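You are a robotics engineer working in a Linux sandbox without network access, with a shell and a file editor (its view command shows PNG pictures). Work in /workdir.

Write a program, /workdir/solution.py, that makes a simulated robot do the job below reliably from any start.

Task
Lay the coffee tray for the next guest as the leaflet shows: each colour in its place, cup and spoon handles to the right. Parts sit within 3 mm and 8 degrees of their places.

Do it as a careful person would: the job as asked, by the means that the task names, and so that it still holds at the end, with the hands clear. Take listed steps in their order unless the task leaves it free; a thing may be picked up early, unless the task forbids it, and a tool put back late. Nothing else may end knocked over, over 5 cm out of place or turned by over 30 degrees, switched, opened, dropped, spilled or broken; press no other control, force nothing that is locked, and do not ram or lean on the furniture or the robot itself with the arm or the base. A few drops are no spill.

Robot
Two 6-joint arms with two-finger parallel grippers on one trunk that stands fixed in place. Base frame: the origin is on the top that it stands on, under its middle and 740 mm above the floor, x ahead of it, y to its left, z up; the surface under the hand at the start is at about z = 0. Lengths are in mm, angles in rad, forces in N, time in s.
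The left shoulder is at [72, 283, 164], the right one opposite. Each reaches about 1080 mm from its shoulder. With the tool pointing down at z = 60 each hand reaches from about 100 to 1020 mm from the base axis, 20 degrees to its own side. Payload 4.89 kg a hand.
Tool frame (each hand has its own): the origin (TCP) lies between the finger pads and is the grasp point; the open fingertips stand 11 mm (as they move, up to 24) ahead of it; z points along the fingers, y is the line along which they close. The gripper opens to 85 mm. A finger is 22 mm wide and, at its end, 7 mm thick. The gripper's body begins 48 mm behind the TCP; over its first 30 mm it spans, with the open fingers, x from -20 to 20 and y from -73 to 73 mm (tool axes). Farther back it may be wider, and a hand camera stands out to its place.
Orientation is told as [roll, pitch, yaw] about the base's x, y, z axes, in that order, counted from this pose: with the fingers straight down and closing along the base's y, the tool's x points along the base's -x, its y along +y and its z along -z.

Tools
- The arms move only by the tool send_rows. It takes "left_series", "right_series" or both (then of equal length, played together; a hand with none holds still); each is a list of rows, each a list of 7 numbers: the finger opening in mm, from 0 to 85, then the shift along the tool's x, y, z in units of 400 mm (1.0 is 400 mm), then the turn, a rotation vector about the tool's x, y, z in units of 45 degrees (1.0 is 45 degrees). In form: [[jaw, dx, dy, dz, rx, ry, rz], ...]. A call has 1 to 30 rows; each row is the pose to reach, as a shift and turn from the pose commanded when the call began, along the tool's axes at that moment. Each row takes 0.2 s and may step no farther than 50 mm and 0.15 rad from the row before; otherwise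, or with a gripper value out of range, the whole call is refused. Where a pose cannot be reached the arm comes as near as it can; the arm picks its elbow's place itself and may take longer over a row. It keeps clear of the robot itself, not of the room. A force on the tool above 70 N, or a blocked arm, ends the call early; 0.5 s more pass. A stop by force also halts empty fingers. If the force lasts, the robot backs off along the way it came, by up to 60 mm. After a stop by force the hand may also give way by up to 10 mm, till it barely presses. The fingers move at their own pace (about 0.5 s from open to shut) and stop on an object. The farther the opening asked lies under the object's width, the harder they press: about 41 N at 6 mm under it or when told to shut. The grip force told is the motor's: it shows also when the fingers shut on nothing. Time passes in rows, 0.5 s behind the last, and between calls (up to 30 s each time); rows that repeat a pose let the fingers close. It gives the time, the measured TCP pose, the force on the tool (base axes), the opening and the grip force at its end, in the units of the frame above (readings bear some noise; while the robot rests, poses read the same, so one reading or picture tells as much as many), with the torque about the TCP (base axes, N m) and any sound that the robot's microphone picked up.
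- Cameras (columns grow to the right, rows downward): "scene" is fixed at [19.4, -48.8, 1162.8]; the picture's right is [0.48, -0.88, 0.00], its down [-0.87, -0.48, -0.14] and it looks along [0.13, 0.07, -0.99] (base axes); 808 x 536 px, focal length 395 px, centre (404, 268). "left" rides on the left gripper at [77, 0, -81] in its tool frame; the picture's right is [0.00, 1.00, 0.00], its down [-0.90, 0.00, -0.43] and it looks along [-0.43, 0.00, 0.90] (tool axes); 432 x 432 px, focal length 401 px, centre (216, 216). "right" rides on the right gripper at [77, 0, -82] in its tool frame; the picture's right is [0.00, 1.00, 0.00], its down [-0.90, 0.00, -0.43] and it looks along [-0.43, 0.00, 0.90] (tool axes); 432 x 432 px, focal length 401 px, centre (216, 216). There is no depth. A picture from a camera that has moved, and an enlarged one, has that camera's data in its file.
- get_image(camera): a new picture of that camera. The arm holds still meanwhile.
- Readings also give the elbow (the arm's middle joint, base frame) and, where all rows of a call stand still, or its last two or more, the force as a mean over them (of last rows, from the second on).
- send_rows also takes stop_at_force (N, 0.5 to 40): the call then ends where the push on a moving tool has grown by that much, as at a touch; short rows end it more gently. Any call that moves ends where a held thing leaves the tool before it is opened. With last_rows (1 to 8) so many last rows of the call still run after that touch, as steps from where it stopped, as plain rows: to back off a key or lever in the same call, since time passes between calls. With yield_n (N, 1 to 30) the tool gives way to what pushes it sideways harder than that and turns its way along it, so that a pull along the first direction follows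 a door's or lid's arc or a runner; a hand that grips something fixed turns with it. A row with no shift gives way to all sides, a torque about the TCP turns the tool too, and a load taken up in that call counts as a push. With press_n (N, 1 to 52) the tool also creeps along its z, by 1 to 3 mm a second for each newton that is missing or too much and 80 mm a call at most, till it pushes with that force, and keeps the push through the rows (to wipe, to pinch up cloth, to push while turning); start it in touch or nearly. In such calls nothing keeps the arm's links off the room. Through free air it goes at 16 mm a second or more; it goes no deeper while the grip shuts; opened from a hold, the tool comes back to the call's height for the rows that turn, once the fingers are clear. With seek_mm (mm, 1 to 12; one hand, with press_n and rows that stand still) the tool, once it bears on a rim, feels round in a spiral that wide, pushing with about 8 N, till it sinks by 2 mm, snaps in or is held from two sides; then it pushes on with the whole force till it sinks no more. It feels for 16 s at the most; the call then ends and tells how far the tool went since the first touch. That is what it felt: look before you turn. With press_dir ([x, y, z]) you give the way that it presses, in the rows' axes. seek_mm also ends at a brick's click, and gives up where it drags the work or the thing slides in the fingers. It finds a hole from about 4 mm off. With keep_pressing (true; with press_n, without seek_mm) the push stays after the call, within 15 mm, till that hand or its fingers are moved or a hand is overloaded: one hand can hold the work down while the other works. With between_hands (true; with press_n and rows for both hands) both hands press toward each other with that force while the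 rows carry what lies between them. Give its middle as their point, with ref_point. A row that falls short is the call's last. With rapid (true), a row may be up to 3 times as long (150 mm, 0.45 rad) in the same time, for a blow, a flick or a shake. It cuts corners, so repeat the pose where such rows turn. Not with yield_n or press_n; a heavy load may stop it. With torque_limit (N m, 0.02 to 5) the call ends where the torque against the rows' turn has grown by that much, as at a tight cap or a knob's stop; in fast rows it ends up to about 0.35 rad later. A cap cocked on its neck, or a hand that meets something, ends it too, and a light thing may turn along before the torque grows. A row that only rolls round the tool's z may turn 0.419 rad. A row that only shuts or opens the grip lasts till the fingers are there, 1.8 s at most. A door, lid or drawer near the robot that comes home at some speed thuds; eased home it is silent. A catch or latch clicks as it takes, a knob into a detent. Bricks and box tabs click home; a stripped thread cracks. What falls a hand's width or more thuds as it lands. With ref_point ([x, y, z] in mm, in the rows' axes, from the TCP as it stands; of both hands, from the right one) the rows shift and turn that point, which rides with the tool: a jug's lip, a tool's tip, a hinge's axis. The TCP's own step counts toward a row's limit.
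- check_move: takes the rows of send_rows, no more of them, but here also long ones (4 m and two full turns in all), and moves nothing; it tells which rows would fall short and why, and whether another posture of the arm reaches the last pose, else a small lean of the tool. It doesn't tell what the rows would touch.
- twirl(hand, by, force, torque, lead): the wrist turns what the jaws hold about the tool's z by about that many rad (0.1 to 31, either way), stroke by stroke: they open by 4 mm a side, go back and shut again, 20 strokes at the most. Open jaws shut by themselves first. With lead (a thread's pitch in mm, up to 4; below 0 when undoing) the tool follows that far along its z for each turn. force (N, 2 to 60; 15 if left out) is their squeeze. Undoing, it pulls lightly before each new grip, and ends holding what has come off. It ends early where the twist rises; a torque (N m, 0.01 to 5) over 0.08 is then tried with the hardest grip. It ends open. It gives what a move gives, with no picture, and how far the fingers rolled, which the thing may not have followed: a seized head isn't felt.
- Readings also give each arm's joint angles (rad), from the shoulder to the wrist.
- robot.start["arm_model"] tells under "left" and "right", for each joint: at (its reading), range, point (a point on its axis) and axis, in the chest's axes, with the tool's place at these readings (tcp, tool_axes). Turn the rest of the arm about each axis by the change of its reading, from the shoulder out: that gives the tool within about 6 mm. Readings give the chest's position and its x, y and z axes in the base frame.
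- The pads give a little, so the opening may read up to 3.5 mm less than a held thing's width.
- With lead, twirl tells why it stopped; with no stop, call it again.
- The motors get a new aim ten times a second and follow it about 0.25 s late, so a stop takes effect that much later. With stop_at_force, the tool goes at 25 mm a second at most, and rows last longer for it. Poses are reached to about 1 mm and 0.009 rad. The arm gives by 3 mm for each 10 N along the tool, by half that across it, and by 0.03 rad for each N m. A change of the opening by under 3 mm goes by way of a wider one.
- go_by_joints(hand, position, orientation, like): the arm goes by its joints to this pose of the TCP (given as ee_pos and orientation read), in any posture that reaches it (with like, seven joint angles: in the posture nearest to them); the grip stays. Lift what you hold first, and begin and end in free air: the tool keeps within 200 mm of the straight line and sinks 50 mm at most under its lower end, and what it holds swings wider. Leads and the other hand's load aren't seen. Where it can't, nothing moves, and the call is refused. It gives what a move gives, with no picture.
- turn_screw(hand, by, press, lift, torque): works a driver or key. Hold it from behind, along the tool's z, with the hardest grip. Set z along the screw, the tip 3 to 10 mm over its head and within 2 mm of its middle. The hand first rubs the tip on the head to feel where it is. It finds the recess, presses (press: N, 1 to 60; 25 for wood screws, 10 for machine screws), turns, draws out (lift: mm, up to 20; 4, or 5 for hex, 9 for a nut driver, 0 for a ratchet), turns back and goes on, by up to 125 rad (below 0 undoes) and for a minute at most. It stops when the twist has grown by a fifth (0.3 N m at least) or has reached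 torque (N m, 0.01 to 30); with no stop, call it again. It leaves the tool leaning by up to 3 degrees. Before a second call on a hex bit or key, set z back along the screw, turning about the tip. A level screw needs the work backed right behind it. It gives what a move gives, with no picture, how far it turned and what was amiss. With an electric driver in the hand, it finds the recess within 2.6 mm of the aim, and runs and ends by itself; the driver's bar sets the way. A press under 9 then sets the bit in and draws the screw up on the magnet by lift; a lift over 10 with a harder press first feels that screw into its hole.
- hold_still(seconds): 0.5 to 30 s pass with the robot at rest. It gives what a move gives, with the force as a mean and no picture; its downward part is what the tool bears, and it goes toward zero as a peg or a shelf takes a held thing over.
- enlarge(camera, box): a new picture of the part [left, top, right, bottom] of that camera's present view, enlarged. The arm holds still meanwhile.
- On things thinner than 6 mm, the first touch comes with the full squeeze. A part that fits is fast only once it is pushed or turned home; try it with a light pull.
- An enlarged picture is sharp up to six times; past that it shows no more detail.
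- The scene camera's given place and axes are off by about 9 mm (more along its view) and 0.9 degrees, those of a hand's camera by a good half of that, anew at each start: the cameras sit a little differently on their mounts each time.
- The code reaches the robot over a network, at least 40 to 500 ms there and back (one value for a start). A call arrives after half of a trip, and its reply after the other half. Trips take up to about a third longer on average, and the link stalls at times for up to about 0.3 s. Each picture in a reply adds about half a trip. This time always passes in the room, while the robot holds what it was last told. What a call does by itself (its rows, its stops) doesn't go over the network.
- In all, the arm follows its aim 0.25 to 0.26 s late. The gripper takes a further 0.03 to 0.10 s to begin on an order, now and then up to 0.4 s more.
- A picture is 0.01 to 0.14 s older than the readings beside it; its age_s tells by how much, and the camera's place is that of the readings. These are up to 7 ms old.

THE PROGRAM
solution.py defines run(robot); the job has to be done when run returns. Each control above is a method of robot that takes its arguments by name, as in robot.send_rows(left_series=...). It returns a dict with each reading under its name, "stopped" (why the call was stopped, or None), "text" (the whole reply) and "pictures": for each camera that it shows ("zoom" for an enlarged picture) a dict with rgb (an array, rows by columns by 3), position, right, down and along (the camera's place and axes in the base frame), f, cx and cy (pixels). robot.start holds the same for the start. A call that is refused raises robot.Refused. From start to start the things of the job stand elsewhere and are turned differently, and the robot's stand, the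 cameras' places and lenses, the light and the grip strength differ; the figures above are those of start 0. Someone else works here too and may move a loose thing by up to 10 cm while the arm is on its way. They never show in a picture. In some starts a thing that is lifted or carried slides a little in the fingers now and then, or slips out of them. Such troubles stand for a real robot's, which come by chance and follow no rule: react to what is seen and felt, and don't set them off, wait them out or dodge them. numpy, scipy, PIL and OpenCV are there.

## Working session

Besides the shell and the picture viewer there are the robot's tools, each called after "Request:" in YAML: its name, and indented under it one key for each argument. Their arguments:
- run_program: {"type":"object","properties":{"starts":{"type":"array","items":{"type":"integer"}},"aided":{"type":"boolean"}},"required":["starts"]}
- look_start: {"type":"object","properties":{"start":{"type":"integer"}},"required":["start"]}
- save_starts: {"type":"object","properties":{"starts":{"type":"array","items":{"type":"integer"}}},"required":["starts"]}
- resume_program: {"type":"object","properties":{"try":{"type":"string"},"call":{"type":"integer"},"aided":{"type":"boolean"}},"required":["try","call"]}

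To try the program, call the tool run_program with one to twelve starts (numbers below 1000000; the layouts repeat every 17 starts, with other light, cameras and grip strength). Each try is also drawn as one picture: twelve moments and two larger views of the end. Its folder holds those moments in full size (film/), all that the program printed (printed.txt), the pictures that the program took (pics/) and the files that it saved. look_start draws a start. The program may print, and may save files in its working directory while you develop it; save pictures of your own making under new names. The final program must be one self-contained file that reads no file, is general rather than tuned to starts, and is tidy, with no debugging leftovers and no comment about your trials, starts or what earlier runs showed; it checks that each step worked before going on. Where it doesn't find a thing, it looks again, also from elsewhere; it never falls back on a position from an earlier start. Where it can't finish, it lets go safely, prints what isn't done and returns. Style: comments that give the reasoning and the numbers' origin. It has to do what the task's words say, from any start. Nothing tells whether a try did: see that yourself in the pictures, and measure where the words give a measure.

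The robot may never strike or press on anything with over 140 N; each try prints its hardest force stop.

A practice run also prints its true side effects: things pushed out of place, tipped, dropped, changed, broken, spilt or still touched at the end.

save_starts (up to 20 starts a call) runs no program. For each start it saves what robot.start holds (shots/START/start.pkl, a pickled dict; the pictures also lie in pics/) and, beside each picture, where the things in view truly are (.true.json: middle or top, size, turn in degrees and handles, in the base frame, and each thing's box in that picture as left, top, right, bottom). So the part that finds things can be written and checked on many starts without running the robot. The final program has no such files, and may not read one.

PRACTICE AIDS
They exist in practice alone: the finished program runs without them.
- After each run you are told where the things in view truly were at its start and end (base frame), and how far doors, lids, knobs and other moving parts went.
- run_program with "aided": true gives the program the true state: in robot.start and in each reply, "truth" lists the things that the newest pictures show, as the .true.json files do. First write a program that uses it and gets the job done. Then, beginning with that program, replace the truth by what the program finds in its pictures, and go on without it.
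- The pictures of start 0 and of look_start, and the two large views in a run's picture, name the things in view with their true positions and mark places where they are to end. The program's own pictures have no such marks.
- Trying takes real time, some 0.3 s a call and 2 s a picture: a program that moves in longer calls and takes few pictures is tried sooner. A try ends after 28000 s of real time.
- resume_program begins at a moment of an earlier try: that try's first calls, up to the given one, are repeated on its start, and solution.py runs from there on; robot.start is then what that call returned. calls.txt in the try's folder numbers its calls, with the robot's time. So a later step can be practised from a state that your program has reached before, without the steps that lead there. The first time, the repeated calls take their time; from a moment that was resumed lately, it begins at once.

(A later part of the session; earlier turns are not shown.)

```bash
cd /workdir && sed -n 1,400p src/e_job.py
```

```text
# ------------------------------------------------------------------------- finding the things

@dataclass(eq=False)
class Sort:
    """Parts that may stand in for each other."""
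    kind: Kind
    tint: np.ndarray


@dataclass(eq=False)
class Thing:
    sort: Sort
    pose: np.ndarray
    quality: float = 1.0


@dataclass(eq=False)
class Place:
    name: str
    sort: Sort
    seat: np.ndarray        # the part's pose in the tray's frame
    thing: Thing = None     # once it lies there
    trouble: str = "its turn did not come"


def top_of(thing):
    return apply(thing.pose, thing.sort.kind.points)[:, 2].max()


def tip_height(pose, grip):
    return apply(pose, oblong(11, 0, tip_lead(grip.width)))[:, 2].min()


def coincide(view, first, second):
    """Whether two sightings claim the same spot, on the table or in the picture."""
    def covers(thing, other):
        pixels = view.project(apply(thing.pose, thing.sort.kind.points)).astype(np.float32)
        middle = view.project(apply(other.pose, other.sort.kind.middle))
        return cv2.pointPolygonTest(cv2.convexHull(pixels), middle.tolist(), False) > 0

    apart = norm(first.pose[:2, 3] - second.pose[:2, 3])
    return apart < 28 or apart < 60 and covers(first, second) and covers(second, first)


class Scene:
    """What is known of the table, and the looking that it takes to know it."""

    def __init__(self, robot):
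        self.arms = [Arm(robot, "left"), Arm(robot, "right")]
        self.room = Room(self.arms)
        self.arm = None         # the one at work; the other is parked
        self.tray = None
        self.places = []
        self.loose = []
        self.last_seen = None   # where a part was lost from sight
        self.failures = []      # (sort, spot) of the tries that got no grip on a part

    def park(self, arm):
        """Turn the arm away from the table's middle, with its hand high over everything."""
        for turn in arm.outward * np.array([1.25, 1.0, 0.7]):
            pose = tool_frame(apply(frame(arm.base * (1, 1, 0), turn), (420, 0, 450)), turn)
            if distance(arm.pose, pose) < 20 or self.room.travel(arm, pose):
                return
        raise Mishap("the %s arm cannot get out of the way" % arm.name)

    def use(self, arm):
        if arm is not self.arm:
            self.park(self.arms[1 - self.arms.index(arm)])
            self.arm = arm

    def free_views(self, arm, poses, points):
        return [pose for pose, gap in zip(poses, self.room.clearance(arm, poses, 85))
                if gap > 15 and self.room.in_sight(arm, pose, points).all()]

    def look_from(self, arm, poses, points):
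        """Go to the first of the poses that is free and shows the points, and take a picture."""
        if not len(arm.load):
            arm.opening = 85.0
        for pose in self.free_views(arm, poses, points)[:6]:
            with suppress(Mishap):
                if self.room.travel(arm, pose):
                    return arm.look()
        return None

    def look_at(self, arm, target, far, lean=0.15):
        """A picture of a point from above, with as little turning of the hand as will do."""
        poses = [arm.viewpoint(target, far, arm.yaw + turn, lean + more) for more in (0, 0.25, 0.5)
                 for turn in sorted(np.arange(-7, 9) * 0.4, key=abs)]
        return self.look_from(arm, poses, target[None])

    def set_tray(self, tray):
        self.tray = tray
        self.room.solids["tray"] = [prism(points, tray) for points in TRAY_BLOCKS]

    def find_tray(self):
        for arm in self.arms:
            # 400 mm is well over the leaflet, the tallest thing on the table.
            arm.glide(shifted(arm.pose, (-60, 0, 400 - arm.pose[2, 3])), 40)
        # The hands start to either side of the job.
        middle = np.mean([arm.pose[1, 3] for arm in self.arms])
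        poses = [frame(yaw=yaw) for yaw in np.radians(np.arange(-15, 16, 1.5))]
        for y in middle + np.array([0, -250, 250, -500, 500, -750, 750, -125, 125]):
            arm = self.arms[1] if y < 100 else self.arms[0]
            self.use(arm)
            target = np.array([330, y, 0])
            view = self.look_at(arm, target, 560)
            for _, pose in search(view, TRAY, poses, target, (200, 250), 0.3)[:1] if view else ():
                score, tray = refine([view], TRAY, pose, on_table(pose))
                log("tray", round(score, 2), tray[:3, 3])
                if score > 0.45:
                    self.set_tray(tray)
                    # The wall, and what stands beyond the job's left end: a lampshade of 110 mm,
                    # and further on taller things.
                    self.room.solids["wall"] = [prism(block(100, 3000, 0, 3000, (AREA_X[1] + 100, 0)), tray)]
                    self.room.solids["beyond"] = [
                        prism(block(500, 500, 0, height, (0, AREA_Y[1] + 500 + gap)), tray)
                        for gap, height in ((5, 115), (180, 320))]
                    # Until the leaflet is measured, all the room where it may stand is barred.
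                    self.room.solids["leaflet"] = [
                        leaflet_solid(tray @ frame((TRAY_HALF[0] + 10, 0, 0)), 110)]
                    return
        raise Mishap("the tray was not found")

    def calibrate(self, arm):
        """Find the camera's true mount from views of the tray at several turns and leans."""
        middle = apply(self.tray, (0, 0, TRAY_TOP))
        if norm(middle[:2] - arm.base[:2]) > 800:
            return
        self.use(arm)
        facing = np.arctan2(*(middle - arm.base)[1::-1])
        for _ in range(2):
            views = []
            for along, turn, lean, far in ((-70, 0, 0.15, 380), (70, -0.9, 0.6, 330), (0, -1.9, 0.45, 240),
                                           (-90, 0, 0.45, 230), (100, 0.2, 0.3, 260), (0, 1.7, 0.5, 330)):
                target = apply(self.tray, (0, along * arm.outward, TRAY_TOP))
                poses = [arm.viewpoint(target, far + more, facing + turn * less * arm.outward, lean + tilt)
                         for less in (1, 0.8, 0.5) for more in (0, 60) for tilt in (0, 0.2, -0.2)]
                views.append(self.look_from(arm, poses, target[None]))
            views = [view for view in views if view]
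            if len(views) < 4:
                return
            tray, match = calibrate(views, self.tray)
            log(arm.name, len(views), round(match, 2), tray[:3, 3], round(angles(tray)[0], 4), arm.mount[:3, 3], rotvec(arm.mount) * 1000)
            if match > 0.6:
                arm.tray = tray
                return self.set_tray(tray)
            arm.mount = np.eye(4)
            self.refind_tray()

    def move_tray(self, tray):
        """The arm at work has seen the tray at another pose; what lies in it has moved along."""
        move = tray @ inv(self.tray if self.arm.tray is None else self.arm.tray)
        log("TRAY MOVED", (move @ self.tray - self.tray)[:2, 3], np.degrees(angles(move)[0]).round(2))
        self.set_tray(move @ self.tray)
        for arm in self.arms:
            arm.tray = None if arm.tray is None else move @ arm.tray
        for place in self.places:
            if place.thing:
                self.put(place.thing, move @ place.thing.pose)

    def refind_tray(self):
        view = self.look_at(self.arm, self.tray[:3, 3], 430)
        poses = [frame(yaw=angles(self.tray)[0] + yaw)
                 for yaw in np.radians(np.arange(-30, 31, 1.5))]
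        hits = search(view, TRAY, poses, self.tray[:3, 3], (120, 120), 0.2) if view else []
        if not hits:
            raise Mishap("the tray is not to be seen")
        log("refind tray", hits[0][0])
        self.move_tray(follow_tray(refine([view], TRAY, hits[0][1], on_table(hits[0][1]))[1], view, 1.0))

    def read_leaflet(self):
        """Measure where the leaflet stands, and list the places with the colours that it shows."""
        arm, heading = self.arm, angles(self.tray)[0]
        poses = [frame((0, 0, 0), heading + yaw) @ frame((0, 100, 0))
                 for yaw in np.radians(np.arange(-20, 21, 2))]
        for y, far in ((-100, 380), (-100, 470), (0, 420), (-200, 420)):
            target = apply(self.tray, (190, y, 45))
            view = self.look_from(arm, [arm.viewpoint(target, far, heading + yaw, lean)
                                        for yaw in (0, 0.3, -0.3) for lean in (0.75, 0.6)],
                                  apply(self.tray, [(100, y, 40)]))
            hits = search(view, LEAFLET, poses, target * (1, 1, 0), (80, 150), 0.7) if view else []
            if hits:
                break
        else:
            raise Mishap("the leaflet was not found")
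        pose = refine([view], LEAFLET, hits[0][1], on_table(hits[0][1]))[1]
        zoom = arm.enlarge(view, apply(pose @ PANEL, (0, 0, 0)), 75)
        score, pose = refine([zoom], LEAFLET, pose, on_table(pose))
        log("leaflet", round(hits[0][0], 2), round(score, 2), apply(pose, (96.5, 0, 0)))
        self.room.solids["leaflet"] = [leaflet_solid(pose)]

        panel = pose @ PANEL
        paper = zoom.colour(apply(panel, grid((-100, 0, 100), (-215, 215))))
        white = self.white(view) * paper.mean() / self.white(view).mean()
        for kind, seats in STEPS:
            sort = Sort(kind, kind.tint)
            for number, (x, y) in enumerate(seats, 1):
                if kind.tint is None:
                    printed = zoom.colour(apply(panel, grid(x + np.arange(-2, 3), y + np.arange(-6, 7))))
                    # The paper is about twice as bright as the table.
                    sort = Sort(kind, tint(1.9 * printed, white))
                    log(kind.name, sort.tint)
                name = kind.name if len(seats) == 1 else "%s %d" % (kind.name, number)
                self.places.append(Place(name, sort, frame((x, y, kind.floor), HANDLE_RIGHT)))

    def cells(self, spacing, on_tray=False):
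        """Points all over the free table."""
        cells = grid(np.arange(*AREA_X, spacing), np.arange(*AREA_Y, spacing))
        cells = apply(self.tray, cells)
        return cells[self.in_area(cells, on_tray)]

    def in_area(self, points, on_tray):
        """At which of the points a part could be."""
        x, y, _ = apply(inv(self.tray), points).T
        feet = [(arm.base * (1, 1, 0), arm.base, 90) for arm in self.arms]
        fixtures = self.room.solids["leaflet"] + self.room.solids["wall"]
        return ((AREA_X[0] <= x) & (AREA_Y[0] <= y) & (y < AREA_Y[1])
                & (on_tray | (abs(x) > TRAY_HALF[0] + 8) | (abs(y) > TRAY_HALF[1] + 8))
                & (gaps(points * (1, 1, 0), fixtures, MAST + feet) > 12))

    def white(self, view):
        """The table's colour in this view; if it shows too little of it, as it was last seen."""
        cells = self.cells(15)
        cells = cells[self.room.in_sight(view.arm, view.tool, cells, 0.52)]
        if view.shows(cells).sum() > 20 or view.arm.white is None:
            view.arm.white = view.colour(cells) if len(cells) else np.median(view.rgb, axis=(0, 1))
        return view.arm.white

    def put(self, thing, pose):
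        """Note where a part is, so that the arms keep clear of it and of its stand."""
        kind, thing.pose = thing.sort.kind, pose
        self.room.solids[thing] = [prism(hull, pose) for hull in kind.shape.hulls]
        waits = upright(pose) and abs(pose[2, 3] - kind.waiting) < 0.1
        self.room.solids[thing, "stand"] = [prism(points, pose) for points in kind.stand if waits]

    def add(self, thing):
        self.loose.append(thing)
        self.put(thing, thing.pose)

    def forget(self, thing):
        self.room.solids.pop(thing, None)
        self.room.solids.pop((thing, "stand"), None)
        if thing in self.loose:
            self.loose.remove(thing)

    def trust(self, thing):
        """A sighting's quality, halved for each try that has failed at its spot."""
        return thing.quality / 2 ** sum(sort is thing.sort and norm(spot - thing.pose[:2, 3]) < 20
                                        for sort, spot in self.failures)

    def at_hand(self, sort):
        return sum(thing.sort is sort and self.trust(thing) > 0.17 for thing in self.loose)

    def missing(self, sort):
        return sum(place.sort is sort and not place.thing for place in self.places) > self.at_hand(sort)

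    def judge(self, view, white, kind, score, pose):
        """The thing that a fit stands for; its quality tells how well outline and colour agree."""
        seen = tint(view.colour(apply(pose, kind.patch)), white)
        if kind is SPOON:       # steel is as bright or as dark as what it mirrors
            seen *= (0.7, 0.7, 0.4)
        sort = max((place.sort for place in self.places if place.sort.kind is kind),
                   key=lambda sort: likeness(seen, sort.tint))
        alike = likeness(seen, sort.tint)
        if kind is MILK and not upright(pose):      # only its top is blue
            alike = max(alike, likeness(seen, WHITE))
        if kind is POT and upright(pose):           # unlike its lid, it is white in the middle
            alike *= 1 - likeness(tint(view.colour(apply(pose, ring(12, 43.6))), white), TEAL)
        return Thing(sort, pose, score * np.sqrt(np.nan_to_num(alike)))

    def credible(self, view, thing, on_tray=False):
        middle = apply(thing.pose, [thing.sort.kind.middle])
        return (thing.quality > 0.22 and self.in_area(middle, on_tray)[0]
                and self.room.in_sight(view.arm, view.tool, middle, 0.52)[0])

    def sightings(self, view, white, kind):
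        """The parts of a kind that a view seems to show, on the table or on their stand."""
        poses = [frame((0, 0, kind.waiting), angles(self.tray)[0] + HANDLE_RIGHT + turn)
                 for turn in ((0, -0.06, 0.06, -0.12, 0.12) if kind.stand else (0,))]
        hits = search(view, CUP_RIM if kind is CUP else kind.shape, poses, *view.footprint(), 0.33)
        found = [self.judge(view, white, kind, *sharpen(view, kind, pose)) for score, pose in hits
                 if self.credible(view, self.judge(view, white, kind, score, pose))]
        return [thing for thing in found if thing.quality > 0.25]

    def notice(self, view):
        """Bring the list of loose parts up to date with a view of the table."""
        arm, white = view.arm, self.white(view)
        for thing in list(self.loose):
            kind = thing.sort.kind
            if (self.room.in_sight(arm, view.tool, apply(thing.pose, kind.points)).all()
                    and locate(view, kind, thing.pose, 6)[0] < 0.25):
                log("   gone", view.index, kind.name, thing.pose[:2, 3])
                self.forget(thing)
        kinds = dict.fromkeys(place.sort.kind for place in self.places if not place.thing)
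        found = [thing for kind in kinds for thing in self.sightings(view, white, kind)]
        for thing in sorted(found, key=lambda thing: -thing.quality):
            kind = thing.sort.kind
            rivals = [other for other in self.loose if coincide(view, thing, other)]
            if any(other.sort is thing.sort for other in rivals):
                continue
            # From afar, round things pass for each other, and any strip or blotch can look
            # somewhat like a part; enlarged, they do not.
            others = []
            if rivals or thing.quality < 0.65 or kind is SPOON:
                if not self.missing(thing.sort):
                    continue
                zoom = arm.enlarge(view, apply(thing.pose, kind.middle), 25 + abs(kind.points).max())
                thing, *others = [self.judge(zoom, white, each.sort.kind, *locate(zoom, each.sort.kind, each.pose, 6))
                                  for each in [thing] + rivals]
                log("   zoom", zoom.index, kind.name, round(thing.quality, 2), thing.pose[:2, 3], [(o.sort.kind.name, round(float(o.quality), 2)) for o in others])
            if thing.quality > max([0.4] + [other.quality for other in others]):
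                for other in rivals:
                    self.forget(other)
                self.add(thing)
                log("   seen", view.index, kind.name, round(thing.quality, 2), thing.pose[:2, 3])

    def hunt(self, view, sort):
        """Look in a view for a part that may have fallen, and so may lie anyhow, even on the tray."""
        kind, known, white = sort.kind, list(self.loose), self.white(view)
        self.notice(view)
        leads = [thing for thing in self.loose if thing.sort is sort and thing not in known]
        for thing in leads:
            self.forget(thing)
        self.hide_known(view)
        middle, half = view.footprint()
        for poses in resting_poses(kind, view.pixel_size(middle), TRAY_TOP / 2):
            leads += [self.judge(view, white, kind, *hit)
                      for hit in search(view, kind.shape, poses, middle, half, 0.3)]
        leads = [thing for thing in leads if thing.sort is sort and self.credible(view, thing, on_tray=True)]
        spots, found = [], []
        for lead in sorted(leads, key=lambda thing: -self.trust(thing)):
            spot = apply(lead.pose, kind.middle)
            if len(spots) < 4 and all(norm(spot - other) > 25 for other in spots):
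                spots.append(spot)
                log("   lead", view.index, round(lead.quality, 2), spot, round(np.degrees(tilt_of(lead.pose))))
                found += self.examine(sort, spot)
                if found and self.trust(found[-1]) > 0.6:
                    break
        if found:
            self.add(max(found, key=self.trust))

    def hide_known(self, view):
        for thing in self.loose + [place.thing for place in self.places if place.thing]:
            view.hide(thing.sort.kind.shape, thing.pose, 1.5)

    def examine(self, sort, spot):
        """The part near a point as two close views show it, in a list; empty if they show none."""
        arm = self.arm
        top = self.look_at(arm, spot, 220)
        side = self.look_from(arm, [arm.viewpoint(spot, 220, arm.yaw + way * turn, lean) for lean in (0.6, 0.45)
                                    for turn in (1.2, 0.8, 1.6, 2.2, 0.4, 0) for way in (1, -1)], spot[None])
        if not (top and side):
            return []
        white = self.white(top)
        self.hide_known(top)
        self.hide_known(side)
        thing = self.judge(top, white, sort.kind, *locate_stray(top, side, sort.kind, spot))
        log("   examined", top.index, side.index, round(thing.quality, 2), thing.pose[:3, 3], np.degrees(angles(thing.pose)).round(), err(sort.kind, thing.pose))
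        return [thing] if thing.sort is sort and thing.quality > 0.4 else []

    def look_for(self, sort, spot, fallen):
        """A part is not where it should be: look round the spot where it was last."""
        self.last_seen = np.r_[spot[:2], 0]
        view = self.look_at(self.arm, self.last_seen, 340)
        if view and not fallen:
            self.notice(view)
        if view and (fallen or self.missing(sort)):
            self.hunt(view, sort)

    def survey(self, sorts, far, fallen=False):
        """Look over the table from so far until all the parts of these sorts have been seen."""
        cells = self.cells(30, on_tray=fallen) + (0, 0, 25)
        unseen = np.ones(len(cells), bool)
        for own_side in (True, False):
            for arm in sorted(self.arms, key=lambda arm: arm is not self.arm):
                if arm.tray is None:
                    continue
                untried = unseen & (norm(cells[:, :2] - arm.base[:2], axis=1) < 950)
                if own_side and all(other.tray is not None for other in self.arms):
                    untried &= cells[:, 1] * arm.outward > -40
                while untried.sum() > (12 if own_side else 0) and any(map(self.missing, sorts)):
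                    self.use(arm)
                    target, view = self.look_over(arm, cells[untried], far)
                    if view:
                        unseen &= ~self.room.in_sight(arm, arm.pose, cells)
                        if fallen:
                            self.hunt(view, sorts[0])
                        else:
                            self.notice(view)
                    untried &= unseen & (norm(cells - target, axis=1) > 70)

    def look_over(self, arm, cells, far):
        """A picture that takes in as many of the cells as it can, and the cell that it aims at."""
        worth = np.ones(len(cells))
        if self.last_seen is not None:
            worth /= 1 + (norm(cells - self.last_seen, axis=1) / 200) ** 2
        crowd = np.exp(-(norm(cells[:, None] - cells, axis=-1) / (0.35 * far)) ** 4) @ worth
        target = cells[crowd.argmax()]
        poses = self.free_views(arm, [arm.viewpoint(target, far, yaw, lean) for lean in (0.1, 0.35)
                                      for yaw in np.arange(12) * np.pi / 6], target[None])
```

```bash
cd /workdir && sed -n 400,780p src/e_job.py; cat src/z_dev.py; cat ck.py
```

```text
                                      for yaw in np.arange(12) * np.pi / 6], target[None])
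        poses.sort(key=lambda pose: 4 * abs(arm.posture(pose)[1] - arm.yaw)
                   - self.room.in_sight(arm, pose, cells).sum())
        return target, self.look_from(arm, poses, target[None])

    def find(self, sort):
        """A loose part of this sort; if none is known, looks everywhere, and then more closely."""
        for far, fallen in ((430, False), (340, True)):
            if not self.at_hand(sort):
                self.survey([sort], far, fallen)
        things = [thing for thing in self.loose if thing.sort is sort]
        if not things:
            raise NotFound("it was not found")
        # One that lies on the tray may be in the way of the next.
        return max(things, key=lambda thing: self.trust(thing) * (
            1 if self.in_area(thing.pose[None, :3, 3], False)[0] else 3))


# ----------------------------------------------------------------------------- laying the tray

HOVER = 22.0    # a held part waits this high over its seat's edge, so the camera sees the seat


@dataclass(eq=False)
class Hold:
    thing: Thing
    grip: Grip
    pose: np.ndarray        # of the part in the tool's frame


class Job(Scene):
    def goal(self, place):
        """Where the part has to go, as the arm at work measures it."""
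        goal = self.arm.tray @ place.seat
        if place.sort.kind is LID:
            goal[:2, 3] = self.place_of(POT).thing.pose[:2, 3]
        return goal

    def place_of(self, kind):
        return next(place for place in self.places if place.sort.kind is kind)

    def in_place(self, place, pose):
        # The task allows 3 mm and 8 degrees; the rest is left for the error of measuring.
        off = inv(self.goal(place)) @ pose
        turn = tilt_of(off) if place.sort.kind.round else norm(rotvec(off))
        return norm(off[:3, 3]) < 2.2 and turn < np.radians(6)

    def costs(self, poses, opening, ignore=()):
        """For each tool pose, how cramped and twisted the hand would be; infinite if barred."""
        def gap(poses, height):
            return self.room.clearance(arm, above(poses, height), opening, NO_LOAD, ignore)

        arm, costs = self.arm, np.full(len(poses), np.inf)
        free = np.flatnonzero(gap(poses, 0) > 0.5)
        # The gap under the fingertips is small by design, so room is judged a little higher up.
        rooms = 1.5 * np.minimum(gap(poses[free], 8), 10) + np.minimum(gap(poses[free], 70), 15)
        for index, room in zip(free[rooms > 10], rooms[rooms > 10]):
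            pose = poses[index]
            twist = arm.posture(pose)[1] - np.arctan2(*(pose[:3, 3] - arm.base)[1::-1])
            costs[index] = 30 - room + 0.7 * abs(twist)
        return costs

    def in_turn(self, poses, costs):
        """Indices of tool poses to try: the cheapest first, but shunning those like failed ones."""
        costs = np.array(costs)
        for _ in range(min(12, np.isfinite(costs).sum())):
            index = np.argmin(costs + sum(15 * np.exp(-(distance(poses, other) / 30) ** 2)
                                          for other in self.arm.barred))
            yield index
            costs[index] = np.inf
            self.arm.barred.append(poses[index])

    def reach_for(self, thing, place):
        """Bring a hand over a part; returns the grip, and the tool's pose for it.

        If no grip lets a hand lay the part, any will do that lets it move the part elsewhere.
        """
        kind = thing.sort.kind
        arms = sorted((arm for arm in self.arms if arm.tray is not None),
                      key=lambda arm: norm(thing.pose[:2, 3] - arm.base[:2]) - 150 * (arm is self.arm))
        for direct, arm in itertools.product((True, False), arms):
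            self.use(arm)
            poses = np.array([thing.pose @ kind.spins @ grip.pose for grip in kind.grips])
            costs = np.array([grip.cost + self.costs(picks, grip.opening, [thing])
                              for grip, picks in zip(kind.grips, poses)])
            for grip, row in zip(kind.grips, costs):
                if direct and np.isfinite(row).any():
                    row += self.costs(self.goal(place) @ kind.spins @ grip.pose, grip.opening, [thing]).min()
            poses = poses.reshape(-1, 4, 4)
            for index in self.in_turn(poses, costs.ravel()):
                grip, pose = kind.grips[index // len(kind.spins)], poses[index]
                arm.opening = grip.opening
                # Below 85 mm the fingertips could meet a part that someone has moved there.
                height = max(85, top_of(thing) + 20) - tip_height(pose, grip)
                if self.room.travel(arm, above(pose, height), [pose]):
                    log("plan", arm.name, direct, round(costs.ravel()[index], 1), np.degrees(angles(pose @ FINGERS_DOWN)).round())
                    return grip, pose
        raise Mishap("neither hand can grip it")

    def close_in(self, thing, grip, pose):
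        """Look at the part from just over it; returns the tool's pose for the grip, corrected."""
        arm, kind = self.arm, thing.sort.kind
        height = top_of(thing) + 8 - tip_height(pose, grip)
        if arm.feel(above(pose, height), 5):
            raise Mishap("something is in the way")
        view = arm.look()
        seen = self.judge(view, self.white(view), kind, *(fit := locate(view, kind, thing.pose, 10, False)))
        log("  close", view.index, round(fit[0], 2), round(seen.quality, 2), seen.pose[:3, 3], (seen.pose - thing.pose)[:2, 3], round(np.degrees(angles(seen.pose)[0]), 1), err(kind, seen.pose))
        # A cup that has been moved may have been turned too.
        if (fit[0] < 0.45 or seen.sort is not thing.sort
                or kind is CUP and distance(seen.pose, thing.pose) > 4):
            raise Mishap("it is not where it was seen")
        pose = seen.pose @ inv(thing.pose) @ pose
        self.put(thing, seen.pose)
        arm.glide(above(pose, height - 4))
        return pose

    def grasp(self, thing, grip, pose):
        arm = self.arm
        if arm.feel(pose, 4):
            # The lowest grips leave less room over the table than the arm may be off.
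            if arm.pose[2, 3] > pose[2, 3] + 2.5:
                raise Mishap("the fingers touched something")
            arm.glide(above(arm.aim, 1))
        # 6 mm under the part's width gives the full squeeze.
        arm.set_fingers(grip.width - 8)
        off = apply(inv(pose), arm.pose[:3, 3])
        log("  grip", arm.width, off)
        if not self.holds(grip):
            raise Mishap("the grip missed")
        # The fingers centre the part between them, but leave the tool's other errors as they are.
        hold = Hold(thing, grip, shifted(inv(pose) @ thing.pose, -off * (1, 0, 1)))
        arm.carry(thing.sort.kind, hold.pose)
        self.room.solids.setdefault("stands", []).extend(self.room.solids[thing, "stand"])
        self.forget(thing)
        return hold

    def holds(self, grip):
        # The soft pads make the opening read up to 3.5 mm under the part's width.
        return max(grip.width - 6, 2) < self.arm.width < grip.width + 4

    def carry_to(self, hold, goals, height, costs=0.0):
        """Bring the held part so high over the best of some poses; returns which it was."""
        poses = goals @ inv(hold.pose)
        for index in self.in_turn(poses, costs + self.costs(poses, hold.grip.opening)):
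            if self.room.travel(self.arm, above(poses[index], height), [poses[index]]):
                return index
        raise Mishap("it cannot be laid as it is held")

    def check_hold(self, view, hold):
        """Measure how the part sits in the fingers; returns how far it has moved there."""
        kind = hold.thing.sort.kind
        if not self.holds(hold.grip):
            raise Mishap("it slipped out of the fingers")
        score, seen = locate_in_hand(view, kind, hold.pose)
        log("  held", view.index, round(score, 2), (seen - hold.pose)[:3, 3], np.degrees(rotvec(seen @ inv(hold.pose))).round(1), self.arm.width, err(kind, view.tool @ seen))
        moved = distance(seen, hold.pose) if score > 0.3 else 0
        if moved:
            hold.pose = seen
            self.arm.carry(kind, seen)
        view.hide(kind.shape, view.tool @ hold.pose, 2)
        return moved

    def tray_in(self, view, spread):
        """The tray's pose in a close view of it, or None if it is not where it should be."""
        shown = view.open
        self.hide_known(view)
        tray = follow_tray(view.arm.tray, view, spread)
        match = tray_match(tray, view)
        view.open = shown
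        log("  tray", round(match, 2), (tray - view.arm.tray)[:2, 3], np.degrees(angles(tray)[0]).round(2))
        return tray if match > 0.5 else None

    def insert(self, place, hold):
        """Carry the part to its seat and lower it in; returns its pose there."""
        arm, kind = self.arm, place.sort.kind
        # The seats leave a millimetre of play, and the arm may be off by as much.
        seeks, tray_checked = [3, 3, 6], False
        arm.glide(above(arm.aim, kind.depth + HOVER), 10)
        for _ in range(6):
            spin = kind.spins[self.carry_to(hold, self.goal(place) @ kind.spins, kind.depth + HOVER)]
            view = arm.look()
            if self.check_hold(view, hold) > 6:
                continue
            if self.tray_in(view, 0.5) is not None or tray_checked:
                pose = self.goal(place) @ spin @ inv(hold.pose)
                if self.lower(pose, kind.depth, seeks.pop(0)):
                    if kind is SPOON:
                        self.touch_up(pose)
                    return pose @ hold.pose
                arm.glide(above(pose, kind.depth + HOVER), 10)
                arm.barred.append(pose)
                if not seeks:
                    break
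            # The tray is loose; someone, or the feeling for the seat, may have shifted it.
            self.refind_tray()
            tray_checked = True
        raise Mishap("it would not go into its seat")

    def lower(self, pose, depth, seek):
        """Lower the held part through the seat's edge, `depth` over pose; True if it got in."""
        arm = self.arm
        if arm.feel(above(pose, depth + 8), 5):
            return False
        arm.glide(above(pose, depth + 3), 8)
        log("  over", (arm.pose - pose)[:3, 3], (arm.aim - pose)[:3, 3])
        touched = arm.feel(above(pose, -3), 1.5)
        log("  down", touched, (arm.pose - pose)[:3, 3])
        # From this height down the seat guides the part, and it settles when let go.
        inside = pose[2, 3] + 0.6 * depth
        if touched and arm.pose[2, 3] > inside:
            stopped = arm.send([arm.aim] * 3, press_n=5, seek_mm=seek, press_dir=(-arm.aim[2, :3]).tolist())
            log("  seek", (arm.pose - pose)[:3, 3], stopped)
        return arm.pose[2, 3] < inside

    def touch_up(self, pose):
        """Nothing centres a spoon in its lane, so it is set down anew until the arm hits the spot."""
        arm = self.arm
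        for _ in range(4):
            if norm((arm.pose - pose)[:2, 3]) < 1:
                return
            arm.glide(above(pose, arm.pose[2, 3] - pose[2, 3] + 2.5))
            arm.feel(above(pose, -3), 1.5)
            log("  again", (arm.pose - pose)[:3, 3])

    def set_down(self, hold):
        """Put the held part on a free spot near the tray, upright if the grip allows."""
        arm, kind = self.arm, hold.thing.sort.kind
        spots = self.cells(40)
        solids = [solid for group in self.room.solids.values() for solid in group]
        feet = [(other.base * (1, 1, 0), other.base, 180) for other in self.arms]
        room = np.minimum(gaps(spots, solids, MAST + feet) - kind.radius, 60)
        ranks = np.argsort(norm(spots - self.tray[:3, 3], axis=1) + 0.3 * norm(spots - arm.pose[:3, 3], axis=1) - 10 * room)
        rests = [(40 * tilt_of(poses[0]), frame(yaw=yaw) @ poses[0] @ spin)
                 for poses in resting_poses(kind, 1.0, 0.0) for yaw in np.arange(12) * np.pi / 6
                 for spin in (kind.spins[:1] if upright(poses[0]) else kind.spins)]
        goal = None
        for spot in spots[ranks[room[ranks] > 20][:9:3]]:
            with suppress(Mishap):
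                goals = shifted(np.array([pose for _, pose in rests]), spot)
                goal = goals[self.carry_to(hold, goals, HOVER, np.array([cost for cost, _ in rests]))]
                break
        # Even with no way to a free spot, the part is lowered until it rests rather than dropped.
        arm.feel(above(arm.aim, -3 - apply(arm.aim, arm.load[:, :3])[:, 2].min()), 1.5)
        log("  set down", arm.pose[:3, 3], goal is not None and round(np.degrees(tilt_of(goal))))

    def let_go(self, grip):
        arm = self.arm
        arm.load = NO_LOAD
        arm.set_fingers(grip.opening)
        arm.glide(above(arm.aim, 60), 15)

    def sits(self, view, place):
        """Whether a view shows the part properly in its place."""
        kind, goal = place.sort.kind, self.goal(place)
        score, pose = locate(view, kind, goal, 10)
        seen = self.judge(view, self.white(view), kind, score, pose)
        log("  laid", place.name, view.index, round(score, 2), round(seen.quality, 2), (pose - goal)[:2, 3], round(np.degrees(angles(inv(goal) @ pose)[0]), 1), err(kind, pose))
        # An empty seat or the open pot has much the outline of a part, but not its colour.
        good = score > 0.4 and seen.quality > 0.25 and seen.sort is place.sort and self.in_place(place, pose)
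        if good:
            self.put(place.thing, pose)
        return good

    def inspect(self, place):
        """Look whether the part is properly in its place, and return the view that shows it so."""
        kind = place.sort.kind
        # Only a slanting view shows whether a packet is all the way down.
        for lean in (0.45, 0.15) if kind is PACKET else (0.15, 0.4):
            view = self.look_at(self.arm, apply(self.goal(place), kind.middle), 220, lean)
            if view is None:
                continue
            tray = self.tray_in(view, 1.5)
            if tray is None:
                self.refind_tray()
            elif (shift := distance(tray, self.arm.tray)) > 0.8:
                # One view is hardly better than a millimetre, so a small shift is half believed.
                self.move_tray(between(self.arm.tray, tray, 0.5 if shift < 1.5 else 1))
            if self.sits(view, place):
                return view
        thing, place.thing = place.thing, None
        self.forget(thing)
        self.look_for(place.sort, thing.pose[:3, 3], fallen=True)
        raise Mishap("it does not sit in its place")

    def attempt(self, place):
        """One try at laying a part. Whatever happens, the hand is empty and raised after it."""
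        thing, hold = self.find(place.sort), None
        if self.in_place(place, thing.pose):
            self.loose.remove(thing)
            place.thing = thing
            return
        self.failures.append((thing.sort, thing.pose[:2, 3]))
        grip, pose = self.reach_for(thing, place)
        try:
            hold = self.grasp(thing, grip, self.close_in(thing, grip, pose))
            self.failures.pop()
            self.put(thing, self.insert(place, hold))
        except Mishap as mishap:
            log("MISHAP!", mishap)
            self.arm.barred.append(pose)
            if hold and self.holds(grip):
                with suppress(Mishap):
                    self.set_down(hold)
            spot = (self.arm.pose @ hold.pose if hold else thing.pose)[:3, 3]
            self.forget(thing)
            self.let_go(grip)
            self.look_for(thing.sort, spot, fallen=bool(hold))
            raise
        place.thing = thing
        self.let_go(grip)
        self.inspect(place)

    def lay(self, place):
        if place.sort.kind is LID and not self.place_of(POT).thing:
            place.trouble = "the sugar pot is not in its place"
            return
        for _ in range(6):
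            try:
                return self.attempt(place)
            except Mishap as mishap:
                log("MISHAP", mishap)
                place.trouble = str(mishap)
                if isinstance(mishap, NotFound):
                    return

    def review(self):
        """Check all that is laid once more, as later work or someone else may have upset it."""
        view = None
        for place in self.places:
            # The lid hides the pot, and stands for both.
            if place.thing and place.sort.kind is not POT and not (view and self.sits(view, place)):
                try:
                    view = self.inspect(place)
                except Mishap as mishap:
                    log("MISHAP", mishap)
                    place.trouble = str(mishap)

    def prepare(self):
        self.find_tray()
        first = self.arm
        self.calibrate(first)
        self.read_leaflet()
        self.calibrate(self.arms[1 - self.arms.index(first)])
        if all(arm.tray is None for arm in self.arms):
            raise Mishap("neither camera could be calibrated on the tray")
        # A part that has not been seen is also an obstacle that the arms do not know of.
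        for far in (480, 380):
            self.survey([place.sort for place in self.places], far)

    def lay_all(self):
        for _ in range(3):
            for place in self.places:
                if not place.thing:
                    log("==", place.name)
                    checkpoint(self)
                    self.lay(place)
            log("== review")
            checkpoint(self)
            self.review()
            if all(place.thing for place in self.places):
                return


def run(robot):
    job = Job(robot)
    job.prepare()
    finish(job)


def finish(job):
    job.lay_all()
    job.park(job.arm)
    print("not done:", [(place.name, place.trouble) for place in job.places if not place.thing])


# ======================= DEV HARNESS =======================
import pickle as _pickle, sys as _sys, time as _time, traceback as _tb
_real_run = run
_LOG = {'views': [], 'calls': [], 'states': {}}
_out = open('dev.txt', 'w') if __name__ != 'core' else _sys.stdout
_print = print
_clock = [0]
def log(*a):
    _print('%6.1f' % _clock[0], *a, file=_out, flush=True)
def print(*a):
    log('PRINT', *a); _print(*a)
def wrap(a): return (a + np.pi) % (2 * np.pi) - np.pi
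_NAMES = {'tea packet': 'tea packet', 'capsule': 'coffee capsule', 'milk pot': 'milk pot', 'sugar pot': 'sugar pot', 'lid': 'sugar pot lid', 'cup': 'espresso cup', 'spoon': 'espresso spoon'}
_truth = [None]
def err(kind, pose):
    mid = apply(pose, kind.middle)
    c = [t for t in _truth[0] or [] if t['name'] == _NAMES[kind.name]]
    if not c: return ''
    t = min(c, key=lambda t: norm(mid - t['centre']))
    return 'TRUE-est %s yaw %s tilt %s' % ((t['centre'] - mid).round(1), '' if kind.round else round(float(np.degrees(wrap(np.radians(t['yaw']) - angles(pose)[0]))), 1), t.get('tilt'))
import io as _io, base64 as _b64
_NAMED = {k: v for k, v in list(globals().items()) if isinstance(v, (Kind, Shape)) or (isinstance(v, type) and v.__module__ == __name__)}
def checkpoint(job):
    if __name__ == 'core': return
    robot = job.arms[0].robot
    class P(_pickle.Pickler):
        def persistent_id(s, o):
            if o is robot: return 'robot'
            for k, v in _NAMED.items():
                if v is o: return k
    f = _io.BytesIO(); P(f).dump(job); _LOG['states'][robot.n] = f.getvalue(); log('   checkpoint', robot.n)
def _restore(robot, data):
    class U(_pickle.Unpickler):
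        def persistent_load(s, k): return robot if k == 'robot' else _NAMED[k]
    return U(_io.BytesIO(data)).load()
_RESUME = None; _MAX = 900
class _Proxy:
    def __init__(s, r): s._r = r; s.start = r.start; s.Refused = r.Refused; s.n = 0
    def __getattr__(s, k):
        f = getattr(s._r, k)
        def g(**kw):
            s.n += 1
            r = f(**kw)
            if 'clock' in r: _clock[0] = r['clock']
            if r.get('stopped') and not ('stop_at_force' in kw and 'force' in r['stopped'][:60]): log('   call', s.n, k, 'STOPPED', r['stopped'][:300])
            if k == 'send_rows':
                known = ('clock', 'left_', 'right_', 'chest', 'head pan')
                extra = [l for l in r['text'].split('\n') if not l.startswith(known) and 'joints allow a turn' not in l and not (r.get('stopped') and r['stopped'] in l)]
                if extra: log('   call', s.n, 'SAYS', str(extra)[:300])
            _LOG['calls'].append((s.n, k, kw, {a: b for a, b in r.items() if a not in ('pictures',)}))
            s.last = r
            if r.get('pictures'): _truth[0] = r.get('truth')
            if s.n > _MAX: raise SystemError("too many calls")
            return r
        return g
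_vi = View.__init__
def _vinit(self, picture, arm):
    _vi(self, picture, arm)
    if __name__ == 'core': return
    self.index = len(_LOG['views'])
    _LOG['views'].append(dict(picture=picture, arm=arm.name, tool=arm.pose, width=arm.width, mount=arm.mount, call=arm.robot.n,
        truth=arm.robot.last.get('truth'), caller=[f.name for f in _tb.extract_stack()[-7:-1]], tray=arm.tray))
View.__init__ = _vinit
def run(robot):
    np.set_printoptions(precision=2, suppress=True, linewidth=170)
    t = _time.time(); c = _time.process_time()
    try:
        p = _Proxy(robot)
        if _RESUME:
            p.n = _RESUME[0]; finish(_restore(p, _b64.b64decode(_RESUME[1])))
        else: _real_run(p)
    except Exception:
        log(_tb.format_exc()); _print(_tb.format_exc()[-600:])
    _LOG['start'] = robot.start
    _pickle.dump(_LOG, open('log.pkl', 'wb'))
    _print('real %.0f cpu %.0f views %d' % (_time.time() - t, _time.process_time() - c, len(_LOG['views'])))
from t10 import *
def restore(d,name):
    r=Run('runs/'+d);L=open('runs/'+d+'/dev.txt').read().split('\n')
    i=next(i for i,l in enumerate(L) if l.endswith('== '+name));n=int(L[i+1].split()[-1])
    return r,n,core._restore(r.robot,r.L['states'][n])
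def why(job,arm,pose,opening,ig=()):
    room=job.room;balls=hand_balls(opening);po=arm.posture(pose)
    if not po: return 'unreachable'
    pl=po[0];hand=apply(pose,balls[:,:3]);body=np.vstack([hand,pl[1:3],np.linspace(pl[2],pl[3],6)[1:],pl[4:]]);rad=np.r_[balls[:,3],[88]*2,[58]*7]
    res=[]
    for o,g in room.solids.items():
        if o in ig: continue
        d=gaps(body,g,[])-rad;res.append((d.min().round(1),o if isinstance(o,str) else o.sort.kind.name,int(d.argmin())))
    for i,r in enumerate(room.rods(arm,30)):
        d=gaps(body,[],[r])-rad;res.append((d.min().round(1),'rod%d'%i,int(d.argmin())))
    for i,r in enumerate(arm.rods(pl)):
        d=gaps(hand,[],[r])-balls[:,3];res.append((d.min().round(1),'own%d'%i,int(d.argmin())))
    return [(float(a),b,c) for a,b,c in sorted(res)[:2]]
import builtins;print=builtins.print
```

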